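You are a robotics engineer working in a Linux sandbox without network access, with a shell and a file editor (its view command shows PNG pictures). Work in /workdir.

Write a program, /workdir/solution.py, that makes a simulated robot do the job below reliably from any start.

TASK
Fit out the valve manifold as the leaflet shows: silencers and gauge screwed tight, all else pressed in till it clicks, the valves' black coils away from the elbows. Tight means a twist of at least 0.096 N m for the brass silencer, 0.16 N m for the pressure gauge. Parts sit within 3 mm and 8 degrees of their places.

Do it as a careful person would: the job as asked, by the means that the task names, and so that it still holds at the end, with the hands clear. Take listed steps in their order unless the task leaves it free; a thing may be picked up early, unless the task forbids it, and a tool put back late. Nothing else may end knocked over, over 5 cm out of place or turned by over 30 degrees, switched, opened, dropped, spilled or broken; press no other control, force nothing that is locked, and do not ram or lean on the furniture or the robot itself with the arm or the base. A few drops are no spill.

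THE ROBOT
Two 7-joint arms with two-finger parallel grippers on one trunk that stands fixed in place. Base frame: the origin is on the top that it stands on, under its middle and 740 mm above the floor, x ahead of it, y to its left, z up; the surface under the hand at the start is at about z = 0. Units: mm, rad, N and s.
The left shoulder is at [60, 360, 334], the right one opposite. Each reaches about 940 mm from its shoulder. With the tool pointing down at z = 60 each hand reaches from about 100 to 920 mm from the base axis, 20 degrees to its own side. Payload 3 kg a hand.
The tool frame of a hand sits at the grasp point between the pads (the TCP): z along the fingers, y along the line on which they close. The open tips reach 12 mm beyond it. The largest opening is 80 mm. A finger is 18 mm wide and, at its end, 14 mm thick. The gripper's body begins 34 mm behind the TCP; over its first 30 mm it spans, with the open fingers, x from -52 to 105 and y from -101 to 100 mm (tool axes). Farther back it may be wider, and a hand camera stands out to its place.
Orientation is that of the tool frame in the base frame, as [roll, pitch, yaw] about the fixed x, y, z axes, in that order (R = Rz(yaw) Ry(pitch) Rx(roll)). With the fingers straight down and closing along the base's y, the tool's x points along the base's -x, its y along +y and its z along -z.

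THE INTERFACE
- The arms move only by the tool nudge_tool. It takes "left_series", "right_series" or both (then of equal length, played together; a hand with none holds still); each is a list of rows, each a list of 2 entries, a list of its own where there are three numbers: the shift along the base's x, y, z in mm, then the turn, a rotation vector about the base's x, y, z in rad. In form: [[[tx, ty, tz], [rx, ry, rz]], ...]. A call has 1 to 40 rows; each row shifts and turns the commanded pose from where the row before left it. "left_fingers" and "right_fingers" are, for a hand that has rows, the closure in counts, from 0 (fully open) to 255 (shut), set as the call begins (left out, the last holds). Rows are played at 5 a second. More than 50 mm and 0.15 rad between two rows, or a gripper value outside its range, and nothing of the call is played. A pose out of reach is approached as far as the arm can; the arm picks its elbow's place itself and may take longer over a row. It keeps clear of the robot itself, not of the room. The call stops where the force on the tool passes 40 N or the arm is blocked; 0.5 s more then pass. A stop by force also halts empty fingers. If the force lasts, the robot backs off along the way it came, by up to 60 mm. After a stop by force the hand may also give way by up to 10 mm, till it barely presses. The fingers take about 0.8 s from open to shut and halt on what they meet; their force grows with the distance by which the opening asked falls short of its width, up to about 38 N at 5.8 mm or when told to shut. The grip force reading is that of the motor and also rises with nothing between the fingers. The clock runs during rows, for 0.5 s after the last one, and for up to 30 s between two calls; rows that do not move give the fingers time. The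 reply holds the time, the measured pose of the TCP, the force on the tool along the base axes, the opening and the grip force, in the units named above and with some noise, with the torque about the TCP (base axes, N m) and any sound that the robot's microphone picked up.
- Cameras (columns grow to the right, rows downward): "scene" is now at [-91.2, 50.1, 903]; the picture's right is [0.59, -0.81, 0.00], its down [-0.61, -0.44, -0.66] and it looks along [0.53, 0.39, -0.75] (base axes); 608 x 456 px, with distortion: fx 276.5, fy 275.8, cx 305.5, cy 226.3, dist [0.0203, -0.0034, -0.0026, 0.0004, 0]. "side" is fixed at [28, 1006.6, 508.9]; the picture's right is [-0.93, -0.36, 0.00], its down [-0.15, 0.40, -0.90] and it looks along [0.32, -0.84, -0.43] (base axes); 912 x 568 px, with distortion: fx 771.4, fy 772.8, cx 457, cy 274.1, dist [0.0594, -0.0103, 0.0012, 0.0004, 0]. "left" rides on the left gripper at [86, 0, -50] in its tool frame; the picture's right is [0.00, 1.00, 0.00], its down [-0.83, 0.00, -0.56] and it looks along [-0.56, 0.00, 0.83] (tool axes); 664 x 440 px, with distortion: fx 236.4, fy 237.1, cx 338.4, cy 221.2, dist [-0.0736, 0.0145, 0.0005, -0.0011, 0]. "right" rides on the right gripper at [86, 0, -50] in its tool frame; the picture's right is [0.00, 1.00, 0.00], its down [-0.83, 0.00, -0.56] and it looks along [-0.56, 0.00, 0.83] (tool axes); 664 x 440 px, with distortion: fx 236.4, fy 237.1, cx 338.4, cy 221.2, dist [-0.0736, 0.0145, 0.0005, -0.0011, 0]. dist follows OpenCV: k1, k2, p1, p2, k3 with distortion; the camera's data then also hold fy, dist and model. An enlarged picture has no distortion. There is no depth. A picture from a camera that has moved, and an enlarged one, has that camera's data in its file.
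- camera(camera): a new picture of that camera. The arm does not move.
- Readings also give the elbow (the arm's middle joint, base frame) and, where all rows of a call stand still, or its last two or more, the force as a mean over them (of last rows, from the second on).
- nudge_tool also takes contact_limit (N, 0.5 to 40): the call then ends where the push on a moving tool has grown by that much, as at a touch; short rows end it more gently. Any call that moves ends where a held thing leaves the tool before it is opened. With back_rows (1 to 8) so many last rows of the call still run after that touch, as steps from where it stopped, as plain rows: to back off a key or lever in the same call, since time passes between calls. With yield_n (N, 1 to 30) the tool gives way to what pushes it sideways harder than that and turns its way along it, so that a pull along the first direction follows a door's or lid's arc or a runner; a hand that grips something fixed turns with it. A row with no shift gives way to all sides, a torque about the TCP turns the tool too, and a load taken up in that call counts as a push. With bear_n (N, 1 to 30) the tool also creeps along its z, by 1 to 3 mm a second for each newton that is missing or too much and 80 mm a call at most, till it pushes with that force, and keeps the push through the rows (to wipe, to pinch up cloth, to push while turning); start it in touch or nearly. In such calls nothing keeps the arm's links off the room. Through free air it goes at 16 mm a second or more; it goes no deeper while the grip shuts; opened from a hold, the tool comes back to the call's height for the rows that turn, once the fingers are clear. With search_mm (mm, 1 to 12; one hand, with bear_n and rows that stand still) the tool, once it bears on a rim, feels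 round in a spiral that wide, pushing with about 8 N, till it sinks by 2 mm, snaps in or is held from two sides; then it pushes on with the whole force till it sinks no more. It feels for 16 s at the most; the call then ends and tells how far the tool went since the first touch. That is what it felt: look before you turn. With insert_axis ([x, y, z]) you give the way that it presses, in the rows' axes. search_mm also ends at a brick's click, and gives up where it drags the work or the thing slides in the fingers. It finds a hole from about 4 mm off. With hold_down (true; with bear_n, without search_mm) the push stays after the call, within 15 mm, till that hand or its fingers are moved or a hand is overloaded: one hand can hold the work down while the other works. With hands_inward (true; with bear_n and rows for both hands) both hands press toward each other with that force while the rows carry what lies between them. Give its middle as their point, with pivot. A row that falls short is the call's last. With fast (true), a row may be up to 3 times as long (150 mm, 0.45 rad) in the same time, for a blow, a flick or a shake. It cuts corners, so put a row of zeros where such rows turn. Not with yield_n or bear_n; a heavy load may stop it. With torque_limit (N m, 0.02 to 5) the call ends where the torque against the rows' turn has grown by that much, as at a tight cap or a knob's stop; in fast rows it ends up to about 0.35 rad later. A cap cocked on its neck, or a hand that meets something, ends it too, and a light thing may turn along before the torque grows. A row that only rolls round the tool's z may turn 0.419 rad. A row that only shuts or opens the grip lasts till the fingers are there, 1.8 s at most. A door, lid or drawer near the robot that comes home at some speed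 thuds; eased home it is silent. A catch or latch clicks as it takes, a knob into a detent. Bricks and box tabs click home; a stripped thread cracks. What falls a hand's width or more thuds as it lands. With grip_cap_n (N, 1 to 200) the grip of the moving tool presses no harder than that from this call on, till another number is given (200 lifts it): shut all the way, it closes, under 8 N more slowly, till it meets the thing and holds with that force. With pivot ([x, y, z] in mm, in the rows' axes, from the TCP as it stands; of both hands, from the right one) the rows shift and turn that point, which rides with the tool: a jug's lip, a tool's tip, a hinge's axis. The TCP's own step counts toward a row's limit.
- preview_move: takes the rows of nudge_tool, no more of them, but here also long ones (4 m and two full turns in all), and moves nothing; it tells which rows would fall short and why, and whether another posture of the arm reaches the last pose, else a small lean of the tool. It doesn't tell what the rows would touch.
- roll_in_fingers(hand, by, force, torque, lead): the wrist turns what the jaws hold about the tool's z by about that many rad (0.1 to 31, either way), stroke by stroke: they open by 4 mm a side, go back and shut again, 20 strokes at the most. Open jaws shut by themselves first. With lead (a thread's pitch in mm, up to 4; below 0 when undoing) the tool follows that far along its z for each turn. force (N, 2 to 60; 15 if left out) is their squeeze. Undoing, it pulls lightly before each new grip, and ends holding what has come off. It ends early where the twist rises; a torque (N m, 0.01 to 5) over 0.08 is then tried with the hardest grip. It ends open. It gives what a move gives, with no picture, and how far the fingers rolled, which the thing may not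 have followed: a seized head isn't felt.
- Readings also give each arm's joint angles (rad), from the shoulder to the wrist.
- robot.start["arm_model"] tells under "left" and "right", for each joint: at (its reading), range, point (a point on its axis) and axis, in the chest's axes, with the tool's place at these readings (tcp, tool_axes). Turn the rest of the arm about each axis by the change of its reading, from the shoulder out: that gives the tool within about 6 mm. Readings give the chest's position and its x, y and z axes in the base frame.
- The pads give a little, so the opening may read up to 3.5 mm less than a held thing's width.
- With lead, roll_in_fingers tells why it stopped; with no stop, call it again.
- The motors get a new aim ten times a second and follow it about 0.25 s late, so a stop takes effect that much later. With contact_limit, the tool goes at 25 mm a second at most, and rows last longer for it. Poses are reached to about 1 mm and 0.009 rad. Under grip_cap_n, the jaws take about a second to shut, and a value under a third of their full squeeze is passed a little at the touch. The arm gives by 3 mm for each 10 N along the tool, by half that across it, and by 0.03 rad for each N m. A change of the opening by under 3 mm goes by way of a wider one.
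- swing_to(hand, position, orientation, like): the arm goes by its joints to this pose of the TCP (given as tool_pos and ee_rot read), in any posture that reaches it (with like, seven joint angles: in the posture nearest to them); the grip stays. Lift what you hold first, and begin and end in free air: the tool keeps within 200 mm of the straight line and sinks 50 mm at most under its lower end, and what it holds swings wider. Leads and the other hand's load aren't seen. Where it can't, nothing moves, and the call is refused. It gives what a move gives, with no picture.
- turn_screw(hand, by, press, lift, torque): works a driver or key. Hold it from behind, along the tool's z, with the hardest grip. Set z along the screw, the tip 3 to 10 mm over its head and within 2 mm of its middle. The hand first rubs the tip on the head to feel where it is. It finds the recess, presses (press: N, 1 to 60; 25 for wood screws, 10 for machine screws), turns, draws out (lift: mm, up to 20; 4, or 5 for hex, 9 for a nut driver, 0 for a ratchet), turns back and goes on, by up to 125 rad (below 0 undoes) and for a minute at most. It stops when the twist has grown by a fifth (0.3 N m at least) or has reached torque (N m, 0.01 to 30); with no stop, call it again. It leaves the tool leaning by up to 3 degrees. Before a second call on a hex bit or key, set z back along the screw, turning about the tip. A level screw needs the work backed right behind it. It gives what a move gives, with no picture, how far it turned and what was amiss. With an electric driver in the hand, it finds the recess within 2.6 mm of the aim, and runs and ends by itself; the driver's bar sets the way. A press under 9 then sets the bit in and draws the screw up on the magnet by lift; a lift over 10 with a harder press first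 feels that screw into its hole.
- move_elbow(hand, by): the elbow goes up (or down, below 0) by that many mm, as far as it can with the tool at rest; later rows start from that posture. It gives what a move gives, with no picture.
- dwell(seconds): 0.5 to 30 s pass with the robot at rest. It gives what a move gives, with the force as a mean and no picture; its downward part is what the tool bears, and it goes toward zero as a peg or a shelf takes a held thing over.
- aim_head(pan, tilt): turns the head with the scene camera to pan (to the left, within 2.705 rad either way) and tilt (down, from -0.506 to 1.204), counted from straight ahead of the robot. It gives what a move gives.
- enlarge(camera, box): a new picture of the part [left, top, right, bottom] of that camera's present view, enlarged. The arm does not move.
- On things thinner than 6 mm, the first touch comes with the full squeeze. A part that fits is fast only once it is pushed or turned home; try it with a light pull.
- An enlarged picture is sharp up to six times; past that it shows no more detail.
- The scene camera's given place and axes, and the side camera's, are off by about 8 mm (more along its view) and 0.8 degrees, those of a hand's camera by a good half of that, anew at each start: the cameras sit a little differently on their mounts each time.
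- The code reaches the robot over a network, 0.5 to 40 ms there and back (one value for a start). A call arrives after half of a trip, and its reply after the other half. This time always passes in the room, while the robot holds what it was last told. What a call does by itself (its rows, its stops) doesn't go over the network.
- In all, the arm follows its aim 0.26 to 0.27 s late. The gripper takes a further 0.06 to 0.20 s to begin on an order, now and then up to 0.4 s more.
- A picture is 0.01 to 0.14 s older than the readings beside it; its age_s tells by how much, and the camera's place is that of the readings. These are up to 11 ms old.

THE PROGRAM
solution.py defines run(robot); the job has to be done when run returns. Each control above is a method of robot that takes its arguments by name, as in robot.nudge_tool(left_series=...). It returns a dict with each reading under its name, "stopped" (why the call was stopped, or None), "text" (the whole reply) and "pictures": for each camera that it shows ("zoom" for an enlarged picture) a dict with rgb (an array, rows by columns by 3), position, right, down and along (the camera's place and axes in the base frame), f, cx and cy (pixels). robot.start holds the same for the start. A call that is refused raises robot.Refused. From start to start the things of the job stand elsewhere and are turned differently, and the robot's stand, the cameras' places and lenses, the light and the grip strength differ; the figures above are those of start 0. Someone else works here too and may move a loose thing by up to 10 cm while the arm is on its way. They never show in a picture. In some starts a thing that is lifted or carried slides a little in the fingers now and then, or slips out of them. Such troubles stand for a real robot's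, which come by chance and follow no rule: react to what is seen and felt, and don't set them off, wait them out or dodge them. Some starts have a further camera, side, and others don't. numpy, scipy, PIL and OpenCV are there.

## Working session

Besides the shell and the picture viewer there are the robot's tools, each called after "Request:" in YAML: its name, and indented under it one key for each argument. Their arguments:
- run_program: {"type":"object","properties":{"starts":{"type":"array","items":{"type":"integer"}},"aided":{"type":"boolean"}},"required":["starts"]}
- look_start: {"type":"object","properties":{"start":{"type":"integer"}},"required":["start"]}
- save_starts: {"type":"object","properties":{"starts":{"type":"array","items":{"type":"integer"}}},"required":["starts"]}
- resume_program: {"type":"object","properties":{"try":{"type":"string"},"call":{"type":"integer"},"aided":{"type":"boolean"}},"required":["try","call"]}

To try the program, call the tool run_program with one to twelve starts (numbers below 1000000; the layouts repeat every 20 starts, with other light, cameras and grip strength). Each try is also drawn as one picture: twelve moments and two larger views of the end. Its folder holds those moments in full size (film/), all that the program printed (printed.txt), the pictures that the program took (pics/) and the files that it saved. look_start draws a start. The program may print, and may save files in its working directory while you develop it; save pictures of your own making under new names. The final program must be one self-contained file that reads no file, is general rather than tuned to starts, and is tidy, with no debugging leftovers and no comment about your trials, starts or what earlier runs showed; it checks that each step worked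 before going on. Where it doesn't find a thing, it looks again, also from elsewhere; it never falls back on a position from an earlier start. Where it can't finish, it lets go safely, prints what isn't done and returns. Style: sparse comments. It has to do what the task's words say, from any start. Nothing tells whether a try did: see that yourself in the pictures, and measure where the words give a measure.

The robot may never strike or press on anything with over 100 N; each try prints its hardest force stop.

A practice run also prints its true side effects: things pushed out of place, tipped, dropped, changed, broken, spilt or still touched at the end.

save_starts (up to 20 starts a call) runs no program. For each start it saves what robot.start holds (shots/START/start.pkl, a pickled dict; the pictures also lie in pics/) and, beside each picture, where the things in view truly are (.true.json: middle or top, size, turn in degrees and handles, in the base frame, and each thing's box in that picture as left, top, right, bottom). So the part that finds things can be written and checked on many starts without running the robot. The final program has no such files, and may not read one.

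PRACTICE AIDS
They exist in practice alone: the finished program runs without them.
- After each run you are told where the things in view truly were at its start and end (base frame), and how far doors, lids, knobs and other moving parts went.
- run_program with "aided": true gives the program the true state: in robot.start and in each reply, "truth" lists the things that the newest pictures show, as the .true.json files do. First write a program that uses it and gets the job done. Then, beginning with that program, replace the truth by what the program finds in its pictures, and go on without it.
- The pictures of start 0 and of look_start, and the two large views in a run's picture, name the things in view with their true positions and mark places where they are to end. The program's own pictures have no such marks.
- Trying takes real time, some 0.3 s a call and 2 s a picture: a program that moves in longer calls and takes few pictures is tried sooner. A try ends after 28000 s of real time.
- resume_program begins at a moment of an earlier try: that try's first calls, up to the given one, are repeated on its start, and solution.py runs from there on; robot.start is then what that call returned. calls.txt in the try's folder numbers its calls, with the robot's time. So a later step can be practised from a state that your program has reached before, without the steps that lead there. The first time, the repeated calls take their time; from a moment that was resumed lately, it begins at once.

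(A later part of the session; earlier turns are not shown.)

```bash
cd /workdir && cat src/c_rig.py && cat src/b_arm.py
```

```text
@functools.lru_cache(maxsize=8)
def smoothed(view):
    return cv2.GaussianBlur(view.rgb.astype(np.float32), (0, 0), 0.8)


class View:
    """An enlarged picture of a hand camera."""

    def __init__(self, picture, hand, rig):
        self.rgb, self.hand, self.tool, self.mounts = picture["rgb"], hand, rig.tool(hand), rig.mounts
        self.hands = [(rig.opening(h), rig.tool(h)) for h in HANDS]
        self.f, self.centre = picture["f"], np.array([picture["cx"], picture["cy"]])
        self.size = np.array(self.rgb.shape[1::-1])

    @property
    def pose(self):
        return self.tool @ self.mounts[self.hand]

    def scale(self, point):
        """Pixels to the millimetre at a point."""
        return self.f / max((point - self.pose[:3, 3]) @ self.pose[:3, 2], 1)

    def project(self, points, T=None):
        T = self.pose if T is None else T
        local = (points - T[:3, 3]) @ T[:3, :3]
        return local[..., :2] / np.maximum(local[..., 2:], 1) * self.f + self.centre

    def rays(self, pixels, T=None):
        T = self.pose if T is None else T
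        flat = (pixels - self.centre) / self.f
        return flat @ T[:3, :2].T + T[:3, 2]

    def on_plane(self, pixels, z, T=None):
        T = self.pose if T is None else T
        rays = self.rays(pixels, T)
        return T[:3, 3] + rays * (z - T[2, 3]) / np.minimum(rays[..., 2:], -1e-3)

    def shows(self, pixels, border=0):
        return ((pixels >= border) & (pixels <= self.size - 1 - border)).all(-1)


class Rig:
    """The robot with its readings, its pictures and its ways round what stands on the bench."""

    MAST = np.linspace([20, 0, 0], [-100, 0, 900], 12)
    SIDE_WALL = -505
    GIVE = np.array([0.15, 0.15, 0.3])
    PARKED = {"left": np.array([0.42, -0.45, 0, 0.95, 0, 1.3, 0]), "right": np.array([0, -0.45, 0, 0.95, 0, 1.3, 0])}

    def __init__(self, robot):
        self.robot, self.state = robot, robot.start
        chest = np.array(robot.start["chest position"])
        self.arms = {h: Arm(robot.start["arm_model"][h], chest) for h in HANDS}
        self.mounts = {h: CAMERA for h in HANDS}
        self.loads = {h: np.zeros((0, 3)) for h in HANDS}
        self.aims = {h: self.tool(h) for h in HANDS}
        self.furniture, self.floor, self.clicked = None, None, False

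    def call(self, name, **arguments):
        try:
            reply = getattr(self.robot, name)(**arguments)
        except self.robot.Refused as refusal:
            raise Refusal(f"{name} was refused: {refusal}") from refusal
        TRUTH[0] = reply.get("truth")  # DEV
        NOTE(name, arguments, reply)  # DEV
        if "left_tool_pos" in reply:
            self.state = reply
        self.clicked |= any(word in str(reply.get("heard")) for word in ("snap", "click"))
        return reply

    def tool(self, hand):
        return pose(self.state[hand + "_tool_pos"],
                    Rotation.from_euler("xyz", self.state[hand + "_ee_rot"]).as_matrix())

    def joints(self, hand):
        return np.array(self.state[hand + "_joint angles"])

    def opening(self, hand):
        return self.state[hand + "_opening"]

    def force(self, hand):
        return np.array(self.state[hand + "_contact_force"])

    # ---- room for the arms

    def clearance(self, hand, q, other_q=None, at_work=False, hands_meet=False):
        """Free millimetres round the arm, beyond the margins, for each of the postures q.

        The things near a hand that is at work, and a hand that it meets, are checked more finely elsewhere.
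        """
        arm = self.arms[hand]
        centres, tools = arm.body(q)
        points = apply(tools, np.vstack([hand_skin(round(self.opening(hand)), 20), self.loads[hand]]))
        balls, radii = centres[:, LINK >= 2], RADIUS[LINK >= 2]
        other_q = self.joints(OTHER[hand]) if other_q is None else other_q
        others, other_tool = (a[0] for a in self.arms[OTHER[hand]].body(other_q[None]))
        others, other_radii = np.vstack([others, self.MAST]), np.r_[RADIUS, np.full(len(self.MAST), 70)]
        other_hand = np.vstack([PALM, fingers(self.opening(OTHER[hand])), [[[-35, -35, -20], [35, 35, 45]]]])
        local, alone = inverse(other_tool), at_work and not hands_meet
        spare = 25 if hands_meet else 3 if at_work else 15
        gaps = [arm.self_clearance(centres, tools) - 24,
                (balls[..., 2] - radii).min(1) - 75,
                (balls[..., 1] - radii).min(1) - self.SIDE_WALL,
                (self.furniture.query(balls, distance_upper_bound=150)[0] - radii).min(1) - spare,
                (distances(balls, others) - radii[:, None] - other_radii).min((1, 2)) - (12 if alone else 22),
                (distances(points, others) - other_radii).min((1, 2)) - 26,
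                (box_distance(apply(local, balls)[:, :, None], other_hand) - radii).min(1) - 26]
        if not at_work:
            gaps.append(self.floor.headroom(points) - 10)
        if not hands_meet:
            gaps.append(box_distance(apply(local, points), other_hand) - 15)
        GAPS[:] = gaps  # DEV
        return np.min(gaps, 0)

    def too_low(self, T, opening, load=np.zeros((0, 3))):
        """By how much a hand at T is under the height from which it can travel."""
        return 12 - self.floor.headroom(apply(T, np.vstack([hand_skin(round(opening), 20), load])))

    def escapes(self, hand, q):
        """Some postures that may lead out of a tight place: the tool shifted, or the whole arm raised."""
        arm, count = self.arms[hand], 16
        shifts = (RNG.normal(0, 50, (count, 3)) + 60 * Z) * RNG.uniform(0.5, 2, (count, 1))
        near = arm.follow(shifted(arm.tcp(q), shifts), np.tile(q, (count, 1)))
        raised = q + RNG.random((6, 1)) * (self.PARKED[hand] - q) * (RNG.random((6, 7)) < [0.4, 1, 0.4, 0.6, 0, 0, 0])
        return RNG.permutation(np.vstack([near[np.isfinite(near[:, 0])], raised]))

    def route(self, hand, goal, direct):
        """Postures that lead to the goal through free air."""
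        arm, start = self.arms[hand], self.joints(hand)
        ends = np.minimum(self.clearance(hand, np.array([start, goal])) - 2, 0)

        def passable(a, b):
            q = np.linspace(a, b, int(np.abs(b - a).max() / 0.035) + 3)
            away = np.abs(q[:, None] - [start, goal]).max(2)
            need = np.minimum(ends + 150 * away, 8).min(1)
            return all((self.clearance(hand, q[k::4]) >= need[k::4]).all() for k in (2, 0, 1, 3)
                       if len(q) > k)

        if direct and passable(start, goal):
            return [goal]
        nodes, known = np.array([start, goal]), {(0, 1): False}
        for spread in (0.15, 0.25, 0.35, 0.5, 0.7):
            q = start + RNG.random((60, 1)) * (goal - start) + RNG.normal(0, spread, (60, 7))
            q[:, 1] -= RNG.random(60) * 0.4
            for q in (self.escapes(hand, start), self.escapes(hand, goal), np.clip(q, arm.low + 0.22, arm.high - 0.22)):
                nodes = np.vstack([nodes, q[self.clearance(hand, q) > 14][:14]])
            cost = np.linalg.norm(nodes[:, None] - nodes, axis=2) + 0.4
            for _ in range(60):
                for (i, j), free in known.items():
                    cost[i, j] = cost[j, i] = cost[i, j] if free else 0
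                before = dijkstra(cost, indices=1, return_predecessors=True)[1]
                if before[0] < 0:
                    break
                path = [0]
                while path[-1] != 1:
                    path.append(before[path[-1]])
                for edge in zip(path, path[1:]):
                    if edge not in known:
                        known[edge] = passable(*nodes[list(edge)])
                    if not known[edge]:
                        break
                else:
                    return list(nodes[path[1:]])
        raise Trouble("no free way for the arm")

    def swing(self, hand, q, T=None, retries=2):
        """Goes straight by the joints to the posture q; in legs, where the robot might choose another way."""
        arm, half = self.arms[hand], (self.joints(hand) + q) / 2
        way = arm.tcp(np.linspace(self.joints(hand), q, 9))
        bow = way - np.linspace(way[0], way[-1], 9)
        lean = np.linalg.norm(bow[:, 2, :3], axis=1).max() if len(self.loads[hand]) else 0
        if np.linalg.norm(bow[:, :3, 3], axis=1).max() < 150 and bow[:, 2, 3].min() > -35 and lean < 0.13:
            T = way[-1] if T is None else T
            try:
                reply = self.call("swing_to", hand=hand, position=T[:3, 3].tolist(), like=q.tolist(),
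                                  orientation=Rotation.from_matrix(T[:3, :3]).as_euler("xyz").tolist())
            except Refusal:
                SAY("refused", hand, self.joints(hand), q, retries, self.joints(OTHER[hand]), __import__("sys").exc_info()[1])  # DEV
                if not retries and np.abs(self.joints(hand) - q).max() < 0.3:
                    return self.go(hand, T, speed=10)
                if not retries:
                    raise
                retries -= 1
            else:
                self.aims[hand] = self.tool(hand) if reply["stopped"] else T
                dev = self.joints(hand) - q  # DEV
                if np.abs(dev).max() > 0.35: print("  swing dev", hand, q.round(2), dev.round(2))  # DEV
                if reply["stopped"]:
                    raise Trouble(reply["stopped"])
                return
        self.swing(hand, half, None, retries)
        self.swing(hand, q, T, retries)

    def travel(self, hand, goal, T=None):
        """Brings the arm to the posture goal, whose tool pose is T."""
        low = self.too_low(self.tool(hand), self.opening(hand), self.loads[hand])
        if low > 5:
            self.nudge(hand, min(low, 90) * Z)
        for direct in (True, False, False):
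            with contextlib.suppress(Refusal):
                for q in self.route(hand, goal, direct)[:-1]:
                    self.swing(hand, q)
                return self.swing(hand, goal, T)
        raise Trouble("the arm would not swing there")

    def choose(self, hand, poses, costs=0, margin=5, **options):
        """The handiest free posture for one of the tool poses: its index and joint angles."""
        arm = self.arms[hand]
        index, q = arm.postures(poses)
        if len(q):
            cost = (arm.awkwardness(q) + 0.35 * np.linalg.norm(q - self.joints(hand), axis=1)
                    + np.broadcast_to(costs, len(poses))[index])
            order = np.argsort(cost)
            for batch in batches(order, 24):
                free = batch[self.clearance(hand, q[batch], **options) > margin]
                if len(free):
                    return index[free[0]], q[free[0]]
        raise Trouble("no free posture")

    def reach(self, hand, path, other_q=None, margin=0, **options):
        """A posture from which the arm can follow a short path of tool poses: its cost and joint angles."""
        arm = self.arms[hand]
        other_q = self.PARKED[OTHER[hand]] if other_q is None else other_q
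        q = arm.postures(path[0][None])[1][:, None]
        for T in path[1:]:
            q = q[np.isfinite(q[:, -1, 0])]
            if len(q):
                q = np.concatenate([q, arm.follow(np.tile(T, (len(q), 1, 1)), q[:, -1])[:, None]], 1)
        q = q[(arm.slack(q) > 0.1).all((1, 2))]
        costs = arm.awkwardness(q).max(1) + 2 * np.maximum(np.abs(q[:, -1] - q[:, 0]).max(1) - 0.5, 0)
        order = np.argsort(costs)
        for batch in (order[:4], order[4::3]):
            if len(batch):
                free = self.clearance(hand, q[batch].reshape(-1, 7), other_q, at_work=True, **options)
                free = free.reshape(len(batch), -1).min(1)
                total = np.where(free > margin, costs[batch] + np.maximum(15 - free, 0) / 10, np.inf)
                if np.isfinite(total.min()):
                    return total.min(), q[batch[total.argmin()], 0]
        return np.inf, None

    def arrive(self, hand, path, **options):
        """Brings a hand to the beginning of a path, in a posture from which it can follow it."""
        q = self.reach(hand, path, self.joints(OTHER[hand]), **options)[1]
        if q is None:
            raise Trouble("the arm cannot get there")
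        self.travel(hand, q, path[0])

    # ---- short straight moves

    def move(self, hand, T, speed=30, rest=0, **options):
        """Takes the tool straight to T at speed mm a row, and then rests for some rows."""
        step = difference(self.aims[hand], T)
        n = int(np.ceil(max(np.linalg.norm(step[:3]) / speed, np.linalg.norm(step[3:]) / 0.12, 1e-6)))
        n = min(n, 40 - rest)
        rows = [(step / n).reshape(2, 3).tolist()] * n + [[[0, 0, 0], [0, 0, 0]]] * rest
        reply = self.call("nudge_tool", **{hand + "_series": rows}, **options)
        short = any("out of reach" in key for key in reply)
        if reply["stopped"] or short:
            T = self.tool(hand)
        elif "bear_n" in options:
            T = shifted(self.tool(hand), -self.GIVE * self.force(hand))
        self.aims[hand] = T
        return reply

    def go(self, hand, T, **options):
        """A straight move that should meet nothing."""
        reply = self.move(hand, T, **options)
        if reply["stopped"] or gap(self.tool(hand), T)[0] > 4:
            raise Trouble(f"the hand did not get there: {reply['stopped']}")

    def set_fingers(self, hand, opening):
        self.nudge(hand, np.zeros(3), **{hand + "_fingers": int(np.clip(round(255 * (1 - opening / 80)), 0, 255))})

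    def nudge(self, hand, by, **options):
        return self.move(hand, shifted(self.aims[hand], by), **options)

    def bear(self, hand, force, **options):
        return self.nudge(hand, np.zeros(3), rest=12, bear_n=force, insert_axis=[0, 0, -1], **options)

    def withdraw(self, hand, path):
        """Goes back along a path, from wherever near its end the tool is."""
        self.nudge(hand, (path[1] - path[2])[:3, 3], speed=8)
        self.nudge(hand, (path[0] - path[1])[:3, 3])

    def roll(self, hand, **options):
        reply = self.call("roll_in_fingers", hand=hand, **options)
        self.aims[hand] = self.tool(hand)
        return reply["stopped"]

    # ---- pictures

    def picture(self, hand, point, width):
        """An enlarged picture that is about width mm wide round a point."""
        lens = self.robot.start["pictures"][hand]
        size = np.array(lens["rgb"].shape[1::-1])
        local = apply(inverse(self.tool(hand) @ self.mounts[hand]), np.array([point], float))[0]
        flat = local[:2] / local[2]
        r2 = flat @ flat
        middle = flat * (1 + lens["dist"][0] * r2 + lens["dist"][1] * r2 ** 2) * lens["f"]
        half = size / 2 * np.clip(width * lens["f"] / local[2] / size[0], 1 / 6, 1)
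        middle = np.clip(middle + [lens["cx"], lens["cy"]], half, size - half)
        return self.enlarge(hand, np.r_[middle - half, middle + half])

    def enlarge(self, hand, box):
        box = np.round(box).astype(int).tolist()
        zoom = self.call("enlarge", camera=hand, box=box)["pictures"]["zoom"]
        view = View(zoom, hand, self)
        keep(view, TAG[0], q=[self.joints(h) for h in HANDS], time=self.state["time"], truth=TRUTH[0])  # DEV
        return view

    def face(self, hand, point, eyes, costs=0, askew=0):
        """Brings a camera to one of the eyes, with a point in view and askew degrees off its axis."""
        turns = np.array([pointing_down(yaw) @ turn(Y, pitch) @ turn(X, roll)
                          for yaw in range(0, 360, 30) for pitch in (-25, 0, 25) for roll in (-25, 0, 25)])
        costs = np.repeat(np.broadcast_to(costs, len(eyes)), len(turns))
        eyes, turns = np.repeat(eyes, len(turns), 0), np.tile(turns, (len(eyes), 1, 1))
        sight = ((point - eyes)[:, None] @ turns @ CAMERA[:3, :3])[:, 0]
        across, below = np.degrees(np.arctan2(sight[:, :2].T, sight[:, 2]))
        good = (np.abs(across - askew) < 20) & (below > -26) & (below < 3)
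        poses = pose(eyes - turns @ CAMERA[:3, 3], turns)[good]
        i, q = self.choose(hand, poses, (costs + 1.5 * (1 + turns[:, 2, 2]) + np.abs(across - askew) / 60)[good], 10)
        self.travel(hand, q, poses[i])

    def look(self, hand, point, eyes, width, *preferences):
        self.face(hand, point, eyes, *preferences)
        return self.picture(hand, point, width)

    def sweep(self, hand, eye, region):
        """Up to four pictures of a region of the bench from about the eye."""
        tried = list(itertools.product((0, 60, 120), (0, 180, 30, -30, 90, -90), (30, 15)))
        turns = np.array([pointing_down(yaw) @ turn(Y, pitch) for _, yaw, pitch in tried])
        poses = pose(eye + np.outer([out for out, _, _ in tried], X) - turns @ CAMERA[:3, 3], turns)
        costs = [out / 25 + 3 * abs(np.sin(np.radians(yaw))) + (pitch < 30) for out, yaw, pitch in tried]
        i, q = self.choose(hand, poses, costs, 10)
        self.travel(hand, q, poses[i])
        lens = self.robot.start["pictures"][hand]
        whole, views = View(lens, hand, self), []
        for corner in itertools.product((0.14, 0.49), (0.02, 0.36)):
            covered = whole.on_plane((corner + RNG.random((200, 2)) * 0.37) * whole.size, 0)
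            if ((covered > region[0]) & (covered < region[1]))[:, :2].all(1).mean() > 0.2:
                views.append(self.enlarge(hand, np.r_[corner, np.add(corner, 0.37)] * np.tile(whole.size, 2)))
        return views

    def park(self, hand):
        """Takes an arm up and out of the other's way."""
        if gap(self.tool(hand), self.arms[hand].tcp(self.PARKED[hand])[0])[0] > 30:
            self.travel(hand, self.PARKED[hand])

# ---------------------------------------------------------------- the robot's own shape and reach

CAMERA = pose([86, 0, -50], np.array([[0, 1, 0], [-0.8269, 0, -0.5624], [-0.5624, 0, 0.8269]]).T)
PALM = np.array([[[-21, -97, -60], [21, 97, -34]],
                 [[-14, -103, -100], [14, 103, -38]],
                 [[-29, -92, -105], [29, 92, -60]],
                 [[-53, -18, -85], [-20, 18, -43]],
                 [[67, -17, -92], [117, 17, -44]],
                 [[20, -10, -112], [86, 10, -60]],
                 [[-45, -45, -165], [45, 45, -105]],
                 [[-36, -92, -148], [36, 90, -105]]], float)
PALM_SKIN = box_skin(PALM, 25)

# Spheres that cover the right arm with all joints at zero: link, centre from the shoulder, radius.
SPHERES = np.array([
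    (0, 0, 0, -300, 78), (0, 0, 0, -250, 74), (0, 0, 0, -200, 66), (0, 0, 0, -155, 62),
    (1, 0, 0, -110, 64), (1, 0, -25, -60, 62), (1, 0, 25, -60, 62), (1, 0, -68, 0, 60), (1, 0, 68, 0, 60),
    (1, 0, 0, 0, 60), (2, 0, 0, 100, 70), (2, 0, 0, 190, 62),
    (3, 20, 0, 260, 70), (3, 82, -52, 316, 62), (3, 82, 52, 316, 62),
    (4, 0, 0, 400, 70), (4, 0, 0, 480, 62), (5, 0, 20, 530, 60),
    (5, 0, 75, 580, 45), (5, 0, 80, 640, 42), (5, 0, 70, 700, 56),
    (6, 0, 0, 700, 54), (6, -45, 0, 700, 50), (6, -88, 0, 655, 48), (6, -88, 0, 720, 48)], float)
LINK, RADIUS = SPHERES[:, 0].astype(int), SPHERES[:, 4]


def fingers(opening):
    h = opening / 2
    one = np.array([[[-9, h, -6], [9, h + 14.5, 12]],
                    [[-10.7, h + 8, -14], [10.7, h + 22, -6]],
                    [[-10.7, h + 9, -34], [10.7, h + 27, -14]]])
    other = one.copy()
    other[:, :, 1] = -one[:, ::-1, 1]
    return np.vstack([one, other])


@functools.lru_cache(maxsize=None)
def hand_skin(opening, spacing):
    """Points all over a hand, more widely spaced farther from the fingers."""
    parts = (fingers(opening), 1), (PALM[[0, 1, 3, 4]], 2), (PALM[[2, 5, 6, 7]], 5)
    return np.vstack([box_skin(boxes, min(spacing * k, 20)) for boxes, k in parts]).astype(np.float32)


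class Arm:
    """Seven joints: the first three meet in the shoulder, the fifth and sixth in the wrist."""

    def __init__(self, model, chest):
        self.at = np.array(model["at"])
        self.low, self.high = np.array(model["range"]).T
        self.points = np.array(model["point"]) + chest
        self.axes = unit(model["axis"])
        self.tool = pose(np.array(model["tcp"]) + chest,
                         Rotation.from_matrix(np.array(model["tool_axes"]).T).as_matrix())
        self.shoulder, self.wrist = (
            self.points[j] + self.axes[j] * ((self.points[j + 1] - self.points[j]) @ self.axes[j]) for j in (0, 4))
        stretched = inverse(self.links(np.zeros((1, 7)))[0, LINK])
        mirror = [1, -np.sign(self.shoulder[1]), 1]
        self.centres = apply(stretched, (SPHERES[:, 1:4] * mirror + self.shoulder)[:, None])

    def joint(self, j, change):
        cross, change = np.cross(np.eye(3), self.axes[j]), change[:, None, None]
        R = np.eye(3) + np.sin(change) * cross + (1 - np.cos(change)) * (cross @ cross)
        return pose(self.points[j] - R @ self.points[j], R)

    def links(self, q):
        frames = [np.broadcast_to(np.eye(4), (len(q), 4, 4))]
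        for j in range(7):
            frames.append(frames[-1] @ self.joint(j, q[:, j] - self.at[j]))
        return np.stack(frames, 1)

    def tcp(self, q):
        return self.links(np.atleast_2d(q))[:, 7] @ self.tool

    def body(self, q):
        """Sphere centres and tool poses for joint angles (n, 7)."""
        frames = self.links(q)
        return apply(frames[:, LINK], self.centres)[:, :, 0], frames[:, 7] @ self.tool

    def slack(self, q):
        return np.minimum(q - self.low, self.high - q)

    def awkwardness(self, q):
        tight = np.maximum(0.45 - self.slack(q), 0)
        straight = np.maximum(0.9 - q[..., 3], 0)
        return 0.8 * q[..., 2] ** 2 + 10 * ((tight ** 2).sum(-1) + straight ** 2) + 0.25 * np.abs(q[..., 4])

    def solve(self, T, last):
        """All postures for tool poses T with the last joint's angles: the pose's index and the joints."""
        def moved(U, point):
            return apply(U, point[None])[:, 0]

        forearm = T @ inverse(self.tool) @ self.joint(6, self.at[6] - last)
        upper, lower = np.cross(self.axes[3], [self.shoulder, self.wrist] - self.points[3])
        span = ((moved(forearm, self.wrist) - self.shoulder) ** 2).sum(1)
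        cosine = (upper @ upper + lower @ lower - span) / 2 / np.linalg.norm(upper) / np.linalg.norm(lower)
        index = np.flatnonzero(np.abs(cosine) < 1)
        folded = angle_about(self.axes[3], lower, upper)
        elbow = folded - np.sign(folded) * np.arccos(cosine[index])
        k, q5, q6 = two_turns(self.axes[4], self.axes[5], moved(inverse(forearm[index]), self.shoulder) - self.wrist,
                              moved(self.joint(3, -elbow), self.shoulder) - self.wrist)
        index, rest = index[k], np.c_[elbow[k], q5, q6]
        R = (forearm[index] @ inverse(self.joint(3, elbow[k]) @ self.joint(4, q5) @ self.joint(5, q6)))[:, :3, :3]
        k, q1, q2 = two_turns(self.axes[0], self.axes[1], np.tile(self.axes[2], (len(R), 1)), R @ self.axes[2])
        left = np.swapaxes((self.joint(0, q1) @ self.joint(1, q2))[:, :3, :3], 1, 2) @ R[k]
        q3 = angle_about(self.axes[2], self.axes[1], left @ self.axes[1])
        q = np.c_[q1, q2, q3, rest[k], last[index[k]] - self.at[6]] + self.at
        start = (self.low + self.high) / 2 - np.pi
        q = (q - start) % (2 * np.pi) + start
        good = self.slack(q).min(1) > 0.05
        return index[k][good], q[good]

    def postures(self, T):
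        last = np.linspace(self.low[6] + 0.1, self.high[6] - 0.1, 56)
        index, q = self.solve(np.repeat(T, len(last), 0), np.tile(last, len(T)))
        return index // len(last), q

    def follow(self, T, q):
        """For tool poses T, the postures nearest to the postures q; NaN where there is none."""
        changes = np.linspace(-0.3, 0.3, 7)
        index, found = self.solve(np.repeat(T, len(changes), 0), (q[:, 6:] + changes).ravel())
        index //= len(changes)
        way = np.linalg.norm(found - q[index], axis=1)
        order = np.argsort(-way)
        order = order[way[order] < 1.2]
        nearest = np.full(q.shape, np.nan)
        nearest[index[order]] = found[order]
        return nearest

    def self_clearance(self, centres, tools):
        near, far = LINK <= 2, LINK >= 5
        outer = np.concatenate([apply(tools, PALM_SKIN), centres[:, far]], 1)
        radii = np.r_[np.zeros(len(PALM_SKIN)), RADIUS[far]]
        return (distances(centres[:, near], outer) - RADIUS[near, None] - radii).min((1, 2))
```

```bash
cd /workdir && cat off.py y1.py story.py dg; python story.py 030_start52 | cut -c1-2500
```

```text
from tru import *
K={k.name:k for k in KINDS}
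class Fake:
    Refused=Exception
    def __init__(s,n): s.start=pickle.load(open(f'shots/{n%20}/start.pkl','rb'))
def world_from(run,pic=-1):
    d='runs/'+run; s=int(run.split('start')[1]); W=pickle.load(open(d+'/world.pkl','rb'))
    rig=Rig(Fake(s)); w=World(rig); rig.mounts.update(W['mounts']); w.plate=W['plate']; w.site=w.plate[:3,3]*[1,1,0]; w.tones=W['tones']
    w.fixed=list(zip([MANIFOLD]+WORKPLACE+[PRINTED]*2+[HOLDER]*2,W['fixed']))
    w.ground=Heights().plus(w.fixed[:1]+w.fixed[-2:]); w.bare=Heights(W['bare'].astype(np.float32))
    for n,T,h,f in W['parts']:
        p=Part(K[n],T); p.hole=h; p.fast=f; w.parts.append(p)
    w.assume(Heights(W['base'].astype(np.float32)))
    V=from_log(d,rig.mounts); at(rig,V[pic]); return w,V
def at(rig,v):
    rig.state=dict(rig.state)
    for h,q,(o,T) in zip(HANDS,v.q,v.hands):
        rig.state.update({h+'_joint angles':q,h+'_opening':o,h+'_tool_pos':T[:3,3],h+'_ee_rot':Rotation.from_matrix(T[:3,:3]).as_euler('xyz')})
from off import *
w,V=world_from('029_start56'); w.known=w.base
for h in HANDS: w.rig.state[h+'_joint angles']=Rig.PARKED[h]; w.rig.state[h+'_opening']=20
p=w.loose(PLUG)[0]; print(p.pose.round(2)); hole=STEPS[-1][1]
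for gone in ([],[q for q in w.parts if q.kind is SILENCER]):
  P=Planner(w,p,hole,gone)
  pk=P.picks(False); print(len(pk))
  import collections
  C=collections.Counter(); rows=[]
  for cost,grip,op in pk:
    T=p.pose@grip.pose
    for hand in HANDS:
        v=P.visit(cost,hand,grip,op,T,False)
        if v.hand: C[hand]+=1; rows.append((v.cost,hand,tilt_of(T),yaw_of(T),T[:3,2].round(2),T[2,3]))
    arm=w.rig.arms['right']; i,q=arm.postures(T[None])
    if len(q):
        c=w.rig.clearance('right',q,Rig.PARKED['left'],at_work=True); k=c.argmax(); g=np.array([x[k] for x in GAPS])
        C['lim%d'%g.argmin()]+=1
        if c.max()>-5: print(' ',round(cost,1),tilt_of(T).round(),yaw_of(T).round(),T[:3,2].round(2),g.round())
  print(C); 
  for r in sorted(rows,key=first)[:5]: print(r)
import sys,re
for r in sys.argv[1:]:
    out=[]
    for l in open(f'runs/{r}/debug.txt'):
        m=re.match(r'(\d+) #(\d+) \[c(\d+)\] +(\w+) ?(.*)',l)
        if not m: continue
        k,rest=m[4],m[5]
        if k=='pick':
            p=rest.split(); t=re.search(r' t([\d.]+)',rest)[1]; n=p[-7:]
            out.append(f"\n c{m[3]} {p[0][:4]} t{float(t):.0f} {n[0][0]}{float(n[1]):.0f} w{float(n[2]):.0f}"+' ROUGH'*(n[5]=='True')+' ASIDE'*(n[6]=='True'))
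        elif k=='hover' and float(rest.split()[0])<0.9: out.append('hover'+rest.split()[0])
        elif k=='onward': out.append('('+'/'.join(f'{float(x):.0f}' for x in rest.split())+')')
        elif k in('put','pass','fasten'): out.append(k)
        elif k=='lowered': out.append(f'in{float(rest.split()[0]):.1f}')
        elif k=='searched': out.append(f's{float(rest.split()[0]):.1f}')
        elif k=='pressed': out.append('click' if 'True' in rest else 'p')
        elif k=='judged':
            q=re.search(r'y-?\d+ (?:ERR.* y-?\d+ )?(-?[\d.]+) (-?[\d.]+) (\[.*\]) (\w+)',rest)
            if 'True' in q[3] or float(q[1])<0.7 or q[4]=='False': out.append(f"J[{rest.split()[0][:3]} m{q[1]} h{q[2]}{' F' if 'True' in q[3] else ''}{'' if q[4]=='True' else ' loose'}]")
        elif k=='TROUBLE': out.append('!'+rest.strip()[:38]+'!')
    txt=' '.join(out); print('==',r); 
    for l in txt.split('\n'):
        if re.search(r'put|!|J\[|hover|fasten|pass',l): print(l)
#!/bin/bash
# dg run [from] [count]
grep -v "hints\| times; \|allow a turn.*}$\|swing dev\| {'stops so far': '[^']*'}$" runs/$1/debug.txt | sed 's/; the commanded pose [^'"'"']*//; s/the force on the tool changed by as much as was asked/LIMIT/' | cut -c1-${W:-200} | tail -n +${2:-1} | head -${3:-60}
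== 030_start52
 c169 blue t0 l12 w18 ASIDE hover0.76 put 
 c271 blue t1 r3 w56 (inf/inf) put 
 c301 blue t2 r3 w56 (inf/inf) put 
 c361 oran t1 l11 w18 hover0.85 (inf/inf) put 
 c430 blan t1 l4 w56 (4/inf) !the hand did not get there: None! (8/inf) !the hand did not get there: None! put 
 c494 blan t1 l5 w56 (3/inf) (3/inf) in2.0 s7.7 click J[bla m0.93 h4.21 F] J[bla m1.13 h4.54 F] fasten p p J[bla m0.95 h-0.36 loose] fasten p p 
 c598 elbo t0 r11 w14 (inf/inf) put 
 c630 elbo t0 r13 w14 (inf/inf) put 
 c661 elbo t0 r17 w14 (inf/inf) put 
 c690 elbo t0 l17 w14 (inf/inf) put 
 c724 elbo t68 r18 w28 ROUGH put !the part is not seen clearly in the fi! !the part is not seen clearly in the fi! !the part is not seen clearly in the fi! put 
 c775 elbo t70 r17 w14 (inf/inf) put 
 c805 elbo t0 r23 w14 (inf/inf) put 
 c838 elbo t68 r23 w14 (inf/inf) put 
 c868 elbo t0 r24 w14 (inf/inf) put 
 c898 elbo t0 r29 w14 (inf/inf) put 
 c929 elbo t0 r29 w14 (inf/inf) put 
 c959 elbo t68 r30 w14 (inf/inf) put put 
 c997 elbo t1 r35 w14 (inf/inf) put
```

```bash
cd /workdir && cat src/g_world.py && cat src/da_kinds.py src/db_world.py
```

```text
# ---------------------------------------------------------------- what is where

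class Part:
    """Its pose is None while it is held; hole is the manifold's hole that it stands in, fast or not yet."""

    def __init__(self, kind, T):
        self.kind, self.pose, self.hole, self.fast = kind, T, None, False
        self.moves, self.tries, self.doubted = 0, collections.Counter(), False


class World:
    """All that has been seen on the bench, and the ways of looking for it."""

    def __init__(self, rig):
        self.rig, self.parts, self.tones, self.mishaps = rig, [], {}, []
        self.plate = self.site = self.fixed = self.ground = self.known = self.base = self.bare = None

    def things(self, but=()):
        return [(part.kind, part.pose) for part in self.parts if part.pose is not None and part not in but]

    def loose(self, kind=None):
        return [p for p in self.parts if p.hole is None and p.pose is not None and kind in (None, p.kind)]

    def missing(self, kind):
        return sum(k is kind for k, _ in STEPS) - sum(part.kind is kind for part in self.parts)

    def occupant(self, hole):
        return next((part for part in self.parts if part.hole == hole), None)

    def seat(self, hole):
        return self.plate @ pose(HOLES[hole])

    def sight(self, view, but=(), backdrop=True):
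        """Without the backdrop, the things that may be of any colour don't account for anything."""
        pedestals = [(PEDESTAL, pose(arm.shoulder * [1, 1, 0])) for arm in self.rig.arms.values()]
        known = [(solid, T) for solid, T in pedestals + self.fixed if backdrop or TINT["robot"] not in solid.tints]
        return Sight(view, self.tones[view.hand], known + self.things(but))

    def assume(self, heights):
        self.base = heights
        self.rig.furniture = heights.surface()
        self.update()

    def update(self):
        """Travel keeps above what is known, and above any part that may have been moved unseen."""
        self.rig.floor = Heights(np.maximum(self.base.plus(self.things()).widened(15).grid, 55))

    # ---- the first look round

    def begin(self):
        rig = self.rig
        self.assume(Heights().plus([(slab([x, -700, 0], [800, 900, z]), np.eye(4)) for x, z in UNSEEN]))
        for hand in HANDS:
            rig.nudge(hand, (370 - rig.tool(hand)[2, 3]) * Z, **{hand + "_fingers": 0})
        for hand in HANDS:
            rig.park(hand)
        views = []
        for x, y in itertools.product((380, 300, 460), (230, 50, 350, 140, -80)):
            with contextlib.suppress(Trouble):
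                seen = rig.sweep("right", np.array([x, y, 370]), np.array([[100, -300, 0], [600, 700, 0]]))
                views += seen
                self.plate = find_manifold(seen)
            if self.plate is not None:
                break
        else:
            raise Trouble("the manifold was not found")
        self.site = self.plate[:3, 3] * [1, 1, 0]
        self.assume(Heights().plus([(solid, pose(self.site)) for solid in WORKPLACE + UNSURVEYED]))
        holes = []
        for hand in HANDS[::-1]:
            views += self.sweeps(hand)
            holes += self.views_of_holes(hand)
            self.tones[hand] = bench_tone([view for view in views if view.hand == hand], self.site)
        self.plate, error = calibrate(holes, self.plate, rig.mounts)
        DEBUG("plate", self.plate[:3, 3], error)  # DEV
        if error > 1:
            raise Trouble("the cameras could not be calibrated on the manifold")
        self.survey(views)

    def sweeps(self, hand, shift=(0, 0)):
        self.rig.park(OTHER[hand])
        TAG[0] = "sweep"  # DEV
        views = []
        for spot in SWEEPS[hand]:
            with contextlib.suppress(Trouble):
                views += self.rig.sweep(hand, self.site + np.r_[np.add(spot, shift), 360], self.site + REGION)
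        return views

    def views_of_holes(self, hand):
        TAG[0] = "cal"  # DEV
        views = []
        for k, (azimuth, far, y) in enumerate(((0, 300, 0), (60, 170, -20), (110, 300, 0), (180, 170, -10),
                                               (250, 300, 0), (300, 170, 20))):
            point = self.plate[:3, 3] + y * Y
            eyes = np.array([point + direction(azimuth + off, tilt) * far
                             for off in (0, 25, -25, 50, -50) for tilt in ((30, 20) if k % 3 else (5, 15))])
            with contextlib.suppress(Trouble):
                views.append(self.rig.look(hand, point, eyes, far * 0.95, np.arange(10) / 4, (15, 0, -15)[k % 3]))
        return views

    def survey(self, views):
        """Finds the leaflets, the holders, the parts that are loose and whatever else is in the way."""
        self.parts = [part for part in self.parts if part.hole is not None]
        self.fixed = [(MANIFOLD, self.plate)] + [(solid, pose(self.site)) for solid in WORKPLACE]
        sights = [self.sight(view) for view in views]
        for solid, region in [(LEAFLET, LEAFLET_REGION)] * 2 + [(HOLDER, REGION)] * 2:
            self.fixed.append((PRINTED if solid is LEAFLET else solid, find_fixture(solid, sights, self.site + region)))
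            for sight in sights:
                sight.add(*self.fixed[-1])
        self.ground = Heights().plus(self.fixed[:1] + self.fixed[-2:])
        self.known = Heights().plus(self.fixed + [(UNSURVEYED[0], pose(self.site))])
        self.assume(Heights(np.maximum(self.known.grid, 62)))
        self.gather(sights, self.site + REGION)
        others, self.bare = clutter(map(self.sight, views), self.site + REGION)
        self.assume(Heights(np.maximum(self.known.grid, others.grid)))

    # ---- parts

    def gather(self, sights, region):
        """Searches the pictures for the missing parts and has a close look at each likely one."""
        hints = {}
        for kind in filter(self.missing, KINDS):
            found = search(kind, sights, region, self.ground, self.missing(kind))
            DEBUG(" hints", kind.name, [(kind.centre(T).round(), round(m, 2)) for T, m in found[:4]])  # DEV
            hints[kind] = [T for T, merit in found if merit > 0.4][:self.missing(kind) + 3]
            for T, sight in itertools.product(hints[kind][:self.missing(kind)], sights):
                sight.add(kind, T)
        while guesses := [Part(kind, hints[kind].pop(0)) for kind in hints
                          for _ in range(min(self.missing(kind), len(hints[kind])))]:
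            self.parts += guesses
            for part in sorted(guesses, key=lambda part: -part.pose[1, 3]):
                self.inspect(part)

    def hands_for(self, point):
        """Both hands, first the one that gets to a point more easily."""
        def effort(hand):
            far = np.linalg.norm((point - self.rig.arms[hand].shoulder)[:2])
            return max(abs(far - 520), 170) + 30 * (self.rig.tool(hand)[2, 3] > 380)
        return sorted(HANDS, key=effort)

    def close_view(self, part, earlier):
        """A picture of a part from a side that shows it well and that no earlier picture was taken from."""
        centre = part.kind.centre(part.pose)
        ways = np.array([direction(azimuth, tilt) for azimuth in range(0, 360, 30) for tilt in (20, 35)])
        lines = apply(part.pose, part.kind.skin[::4])[:, None] + ways[:, None, None] * np.arange(4, 120, 4)[:, None]
        costs = np.tile([0.4, 0], 12) + 5 * (self.base.plus(self.things([part])).headroom(lines) < 0).mean(1)
        for view in earlier:
            costs += 10 * np.maximum(ways @ unit(view.pose[:3, 3] - centre) - 0.7, 0)
        for hand in self.hands_for(centre):
            with contextlib.suppress(Trouble):
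                self.rig.park(OTHER[hand])
                return self.rig.look(hand, centre, centre + ways * 210, 170, costs)
        raise Trouble(f"no hand can look at the {part.kind.name}")

    def inspect(self, part):
        """Measures a loose part from close by; it is forgotten if it isn't there."""
        TAG[0] = "near"  # DEV
        kind, views = part.kind, [self.close_view(part, [])]
        for enough in (1.25, 0.95):
            views.append(self.close_view(part, views))
            sights = [self.sight(view, [part]) for view in views]
            spot = apply(part.pose, kind.corners[0]).mean(0)
            T = max(examine(kind, 0, spot, sights, self.ground, 5), mark(kind, part.pose, sights, self.ground),
                    key=lambda f: f[1])[0]
            part.pose, merit = polish(kind, T, sights, self.ground)
            if merit < 0.75 or merit > enough + 0.25 * (part.pose[2, 2] < 0.99 and len(views) < 3):
                break
        DEBUG(" seen", describe(kind, part.pose), merit, len(views))  # DEV
        if merit < 0.95:
            self.parts.remove(part)
        elif self.base.under(kind.centre(part.pose)) > kind.centre(part.pose)[2]:
            # It had been taken for something that is in the way.
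            its_place = Heights().plus([(kind, part.pose)]).widened(7).grid > 0
            self.base = Heights(np.where(its_place, self.known.grid, self.base.grid))
        self.update()
        return part in self.parts

    def look_round(self, point):
        """Looks for the missing parts round a point, and notices the parts there that have been moved."""
        TAG[0] = "round"  # DEV
        hand, views = self.hands_for(point)[0], []
        region = np.clip(point + [[-150], [150]], *(self.site + REGION))
        self.rig.park(OTHER[hand])
        for shift in ([40, -70], [-60, 0], [40, 70]):
            with contextlib.suppress(Trouble):
                views += self.rig.sweep(hand, np.r_[np.minimum(region.mean(0)[:2] + shift, self.site[:2] + 220), 350], region)
        for part in self.loose():
            centre = part.kind.centre(part.pose)
            near = [self.sight(view, [part]) for view in views if view.shows(view.project(centre), 20)]
            if len(near) > 1 and mark(part.kind, part.pose, near, stiffness=(3,) * 6)[1] < 0.7:
                self.parts.remove(part)
        self.gather([self.sight(view) for view in views], region)

    def complete(self, kind):
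        """Looks all over the bench again, from other places each time, till a loose part of a kind is known."""
        for _ in range(3):
            if not self.loose(kind):
                self.survey([view for hand in HANDS for view in self.sweeps(hand, RNG.uniform(-50, 30, 2))])
        if not self.loose(kind):
            raise Hopeless(f"no {kind.name} is to be found")


class Kind(Solid):
    """A sort of part. Its origin lies on its seat, z points up from there and x towards a valve's coil.

    A hold is the axis that the fingers close along (None round a shaft), the box between them, and a cost.
    Entry is how far it drops into its hole by itself, and the button is where a fingertip presses it home.
    """

    def __init__(self, name, pieces, holds, repeat=360, torque=0.0, lead=0.0, entry=8.0, cues=(0,), button=(0, 0, 0)):
        super().__init__(*pieces)
        self.name, self.holds, self.repeat, self.cues = name, holds, repeat, cues
        self.torque, self.lead, self.entry, self.button = torque, lead, entry, np.array(button)
        self.stem = -self.low[2]
        self.skin = np.vstack([corners[::len(corners) // 24 + 1] for corners in self.corners])

    def surface(self):
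        points, _, outside, _ = self.looks
        return np.vstack([self.hull, points[~outside][::25]])

    def centre(self, T):
        return T[:3, 3] + T[:3, :3] @ self.middle


def shaft(radius, low, high, cost=0.0):
    return None, [-radius, -radius, low], [radius, radius, high], cost


def module(name, height, pieces, upright_hold):
    pins = [("metal", rod(4.5, -12, 0, (1, 0))), ("metal", rod(3, -12, 0, (1, 0)) + 30 * X)]
    body = [-13, -9, 0], [43, 9, height]
    return Kind(name, pieces + pins, [(Y, *body, 0), (X, *body, 0.4), upright_hold], button=(12, 0, height))


def valve(colour):
    return module(colour + " valve", 34, [(colour, block([-13, -9, 0], [23, 9, 34], 0.6)),
                                          ("black", block([23, -9, 0], [43, 9, 42], 0.8))],
                  (Z, [-5, -5, -12], [5, 5, 34.5], 3))


BLUE, ORANGE, GREEN = valve("blue"), valve("orange"), valve("green")
BLANK = module("blanking module", 18, [("cream", block([-13, -9, 0], [43, 9, 18], 0.6)),
                                       ("black", block([34.5, -9.1, 17], [38.5, 9.1, 18.1]))],
               (Z, [7, -9, 0], [24.5, 9, 18], 1.5))
SILENCER = Kind("silencer", [("brass", rod(9, 7.5, 37, (0, 1.5))), ("brass", rod(10.4, 0, 7.5, (0.3, 0.3), 6)),
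                             ("brass", rod(4.8, -9, 0, (0.7, 0)))],
                [shaft(9, 8, 36), shaft(10.4, 0, 8, 0.8)], repeat=60, torque=0.096, lead=1.2, entry=5)
GAUGE = Kind("gauge", [("black", rod(21, 12, 34, (2, 2), 48)), ("brass", rod(9.25, 0, 12, (0.3, 0), 6)),
                       ("brass", rod(6.5, -9, 0, (0.7, 0))), ("paper", rod(18.4, 33, 34.1, n=48))],
             [shaft(21, 14, 32), shaft(9.25, 0, 12, 1.5)], repeat=60, torque=0.16, lead=1.4, entry=3.3, cues=(0, 3))
ELBOW = Kind("elbow", [("grey", rod(7, 0, 24, (0.3, 2))), ("grey", rod(4, -14, 0, (1, 0))),
                       ("grey", rod(6.1, 0, 13) @ turn(Y, 90) + 16 * Z),
                       ("blue", rod(6.1, 13, 15.5, (0.3, 0.3)) @ turn(Y, 90) + 16 * Z)],
             [shaft(7, 0, 22), shaft(4, -13, 0, 1.5), (X, [-15.5, -5, 11], [7, 5, 21], 1)],
             cues=(0, 3), button=(0, 0, 24))
PLUG = Kind("plug", [("red", rod(7, 0, 16)), ("red", rod(8, 16, 20, (0.3, 1))), ("red", rod(4, -14, 0, (1, 0)))],
            [shaft(7, 0, 16), shaft(8, 6, 20), shaft(4, -13, 0, 1.5)], repeat=1, button=(0, 0, 20))
KINDS = (SILENCER, GAUGE, BLUE, ORANGE, BLANK, GREEN, ELBOW, PLUG)

# The leaflet's steps: what goes into which hole.
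STEPS = [(SILENCER, 12), (SILENCER, 13), (GAUGE, 14), (BLUE, 1), (ORANGE, 4), (BLANK, 7), (GREEN, 10),
         (ELBOW, 0), (ELBOW, 3), (ELBOW, 9), (PLUG, 6)]

MANIFOLD = Solid(("metal", block([-48, -130, -26], [48, 130, 0], 1)), ("metal", block([-11, -146, -26], [11, 146, -18])))
HOLDER = Solid(("dark", block([-42, -108, 0], [42, 108, 20], 1)))
LEAFLET = Solid(("paper", np.array([[x, y, z] for y in (-210, 210) for x, z in ((0, 0), (193, 0), (193, 265))], float)))


def slab(low, high, material="robot"):
    return Solid((material, block(low, high)))


PEDESTAL = Solid(("robot", rod(85, 0, 330)))
# The workplace, from the bench under the manifold's middle: the bench's edge, the next table with what
# stands on it, its switch box, and the walls.
WORKPLACE = [slab([-600, 326, -5], [900, 1200, 0]), slab([-600, 343, 0], [228, 1200, 108]),
             slab([-600, 420, 0], [228, 1200, 170]), slab([-600, 343, 0], [-180, 1200, 390]),
             slab([228, 350, 0], [340, 1200, 80]), slab([450, -1200, 0], [900, 1200, 900])]
REGION = np.array([[-130, -400, 0], [345, 322, 0]])
LEAFLET_REGION = np.array([[150, -650, 0], [300, 150, 0]])
SWEEPS = {"right": ((190, -80), (30, -90), (200, -300), (20, -290)), "left": ((200, 100), (220, 300), (60, 270))}
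# What the arms keep out of till they have seen it: first by distance from the robot, then round the manifold.
UNSEEN = (100, 110), (540, 200), (620, 270), (690, 900)
UNSURVEYED = [slab([-130, -900, 0], [450, -400, 63]), slab([-130, -400, 0], [450, 330, 63]),
              Solid(("robot", LEAFLET.hull * [1, 2.5, 1] + [228, -265, 0]))]
PRINTED = Solid(("robot", LEAFLET.hull))


class Heights:
    """How high things stand over each square millimetre."""

    CORNER, SHAPE = np.array([-100, -700]), (900, 1600)

    def __init__(self, grid=None):
        self.grid = np.zeros(self.SHAPE, np.float32) if grid is None else grid

    def cells(self, points):
        return tuple(np.clip(points[..., k] - self.CORNER[k] + 0.5, 0, self.SHAPE[k] - 1).astype(int) for k in (0, 1))

    def plus(self, things):
        grid = self.grid.copy()
        for solid, T in things:
            rows, columns = self.cells(apply(T, solid.hull))
            for strip in batches(np.arange(rows.min(), rows.max() + 1), 50):
                window = np.s_[strip[0]:strip[-1] + 1, columns.min():columns.max() + 1]
                eyes = np.dstack([*np.mgrid[window] + self.CORNER[:, None, None], np.full(grid[window].shape, 1000)])
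                tops = 1000 - solid.depths(apply(inverse(T), eyes), -T[2, :3]).min(0)
                grid[window] = np.maximum(grid[window], tops)
        return Heights(grid)

    def widened(self, by):
        return Heights(cv2.dilate(self.grid, cv2.getStructuringElement(cv2.MORPH_ELLIPSE, (2 * by + 1,) * 2)))

    def bounds(self):
        """The most and the least that the heights may be."""
        return self.widened(2), Heights(cv2.erode(self.grid, np.ones((5, 5))))

    def under(self, points):
        return self.grid[self.cells(points)]

    def headroom(self, points):
        """How far the lowest of the points (..., n, 3) is above what stands under it."""
        return (points[..., 2] - self.under(points)).min(-1)

    def surface(self):
        """A search tree of points on the tops and sides of all that is tall."""
        filled = np.arange(70, 900, 10) <= self.widened(5).grid[::10, ::10, None]
        skin = np.argwhere(filled & ~ndimage.binary_erosion(filled, border_value=1))
        return cKDTree(skin * 10 + np.r_[self.CORNER, 70])
```

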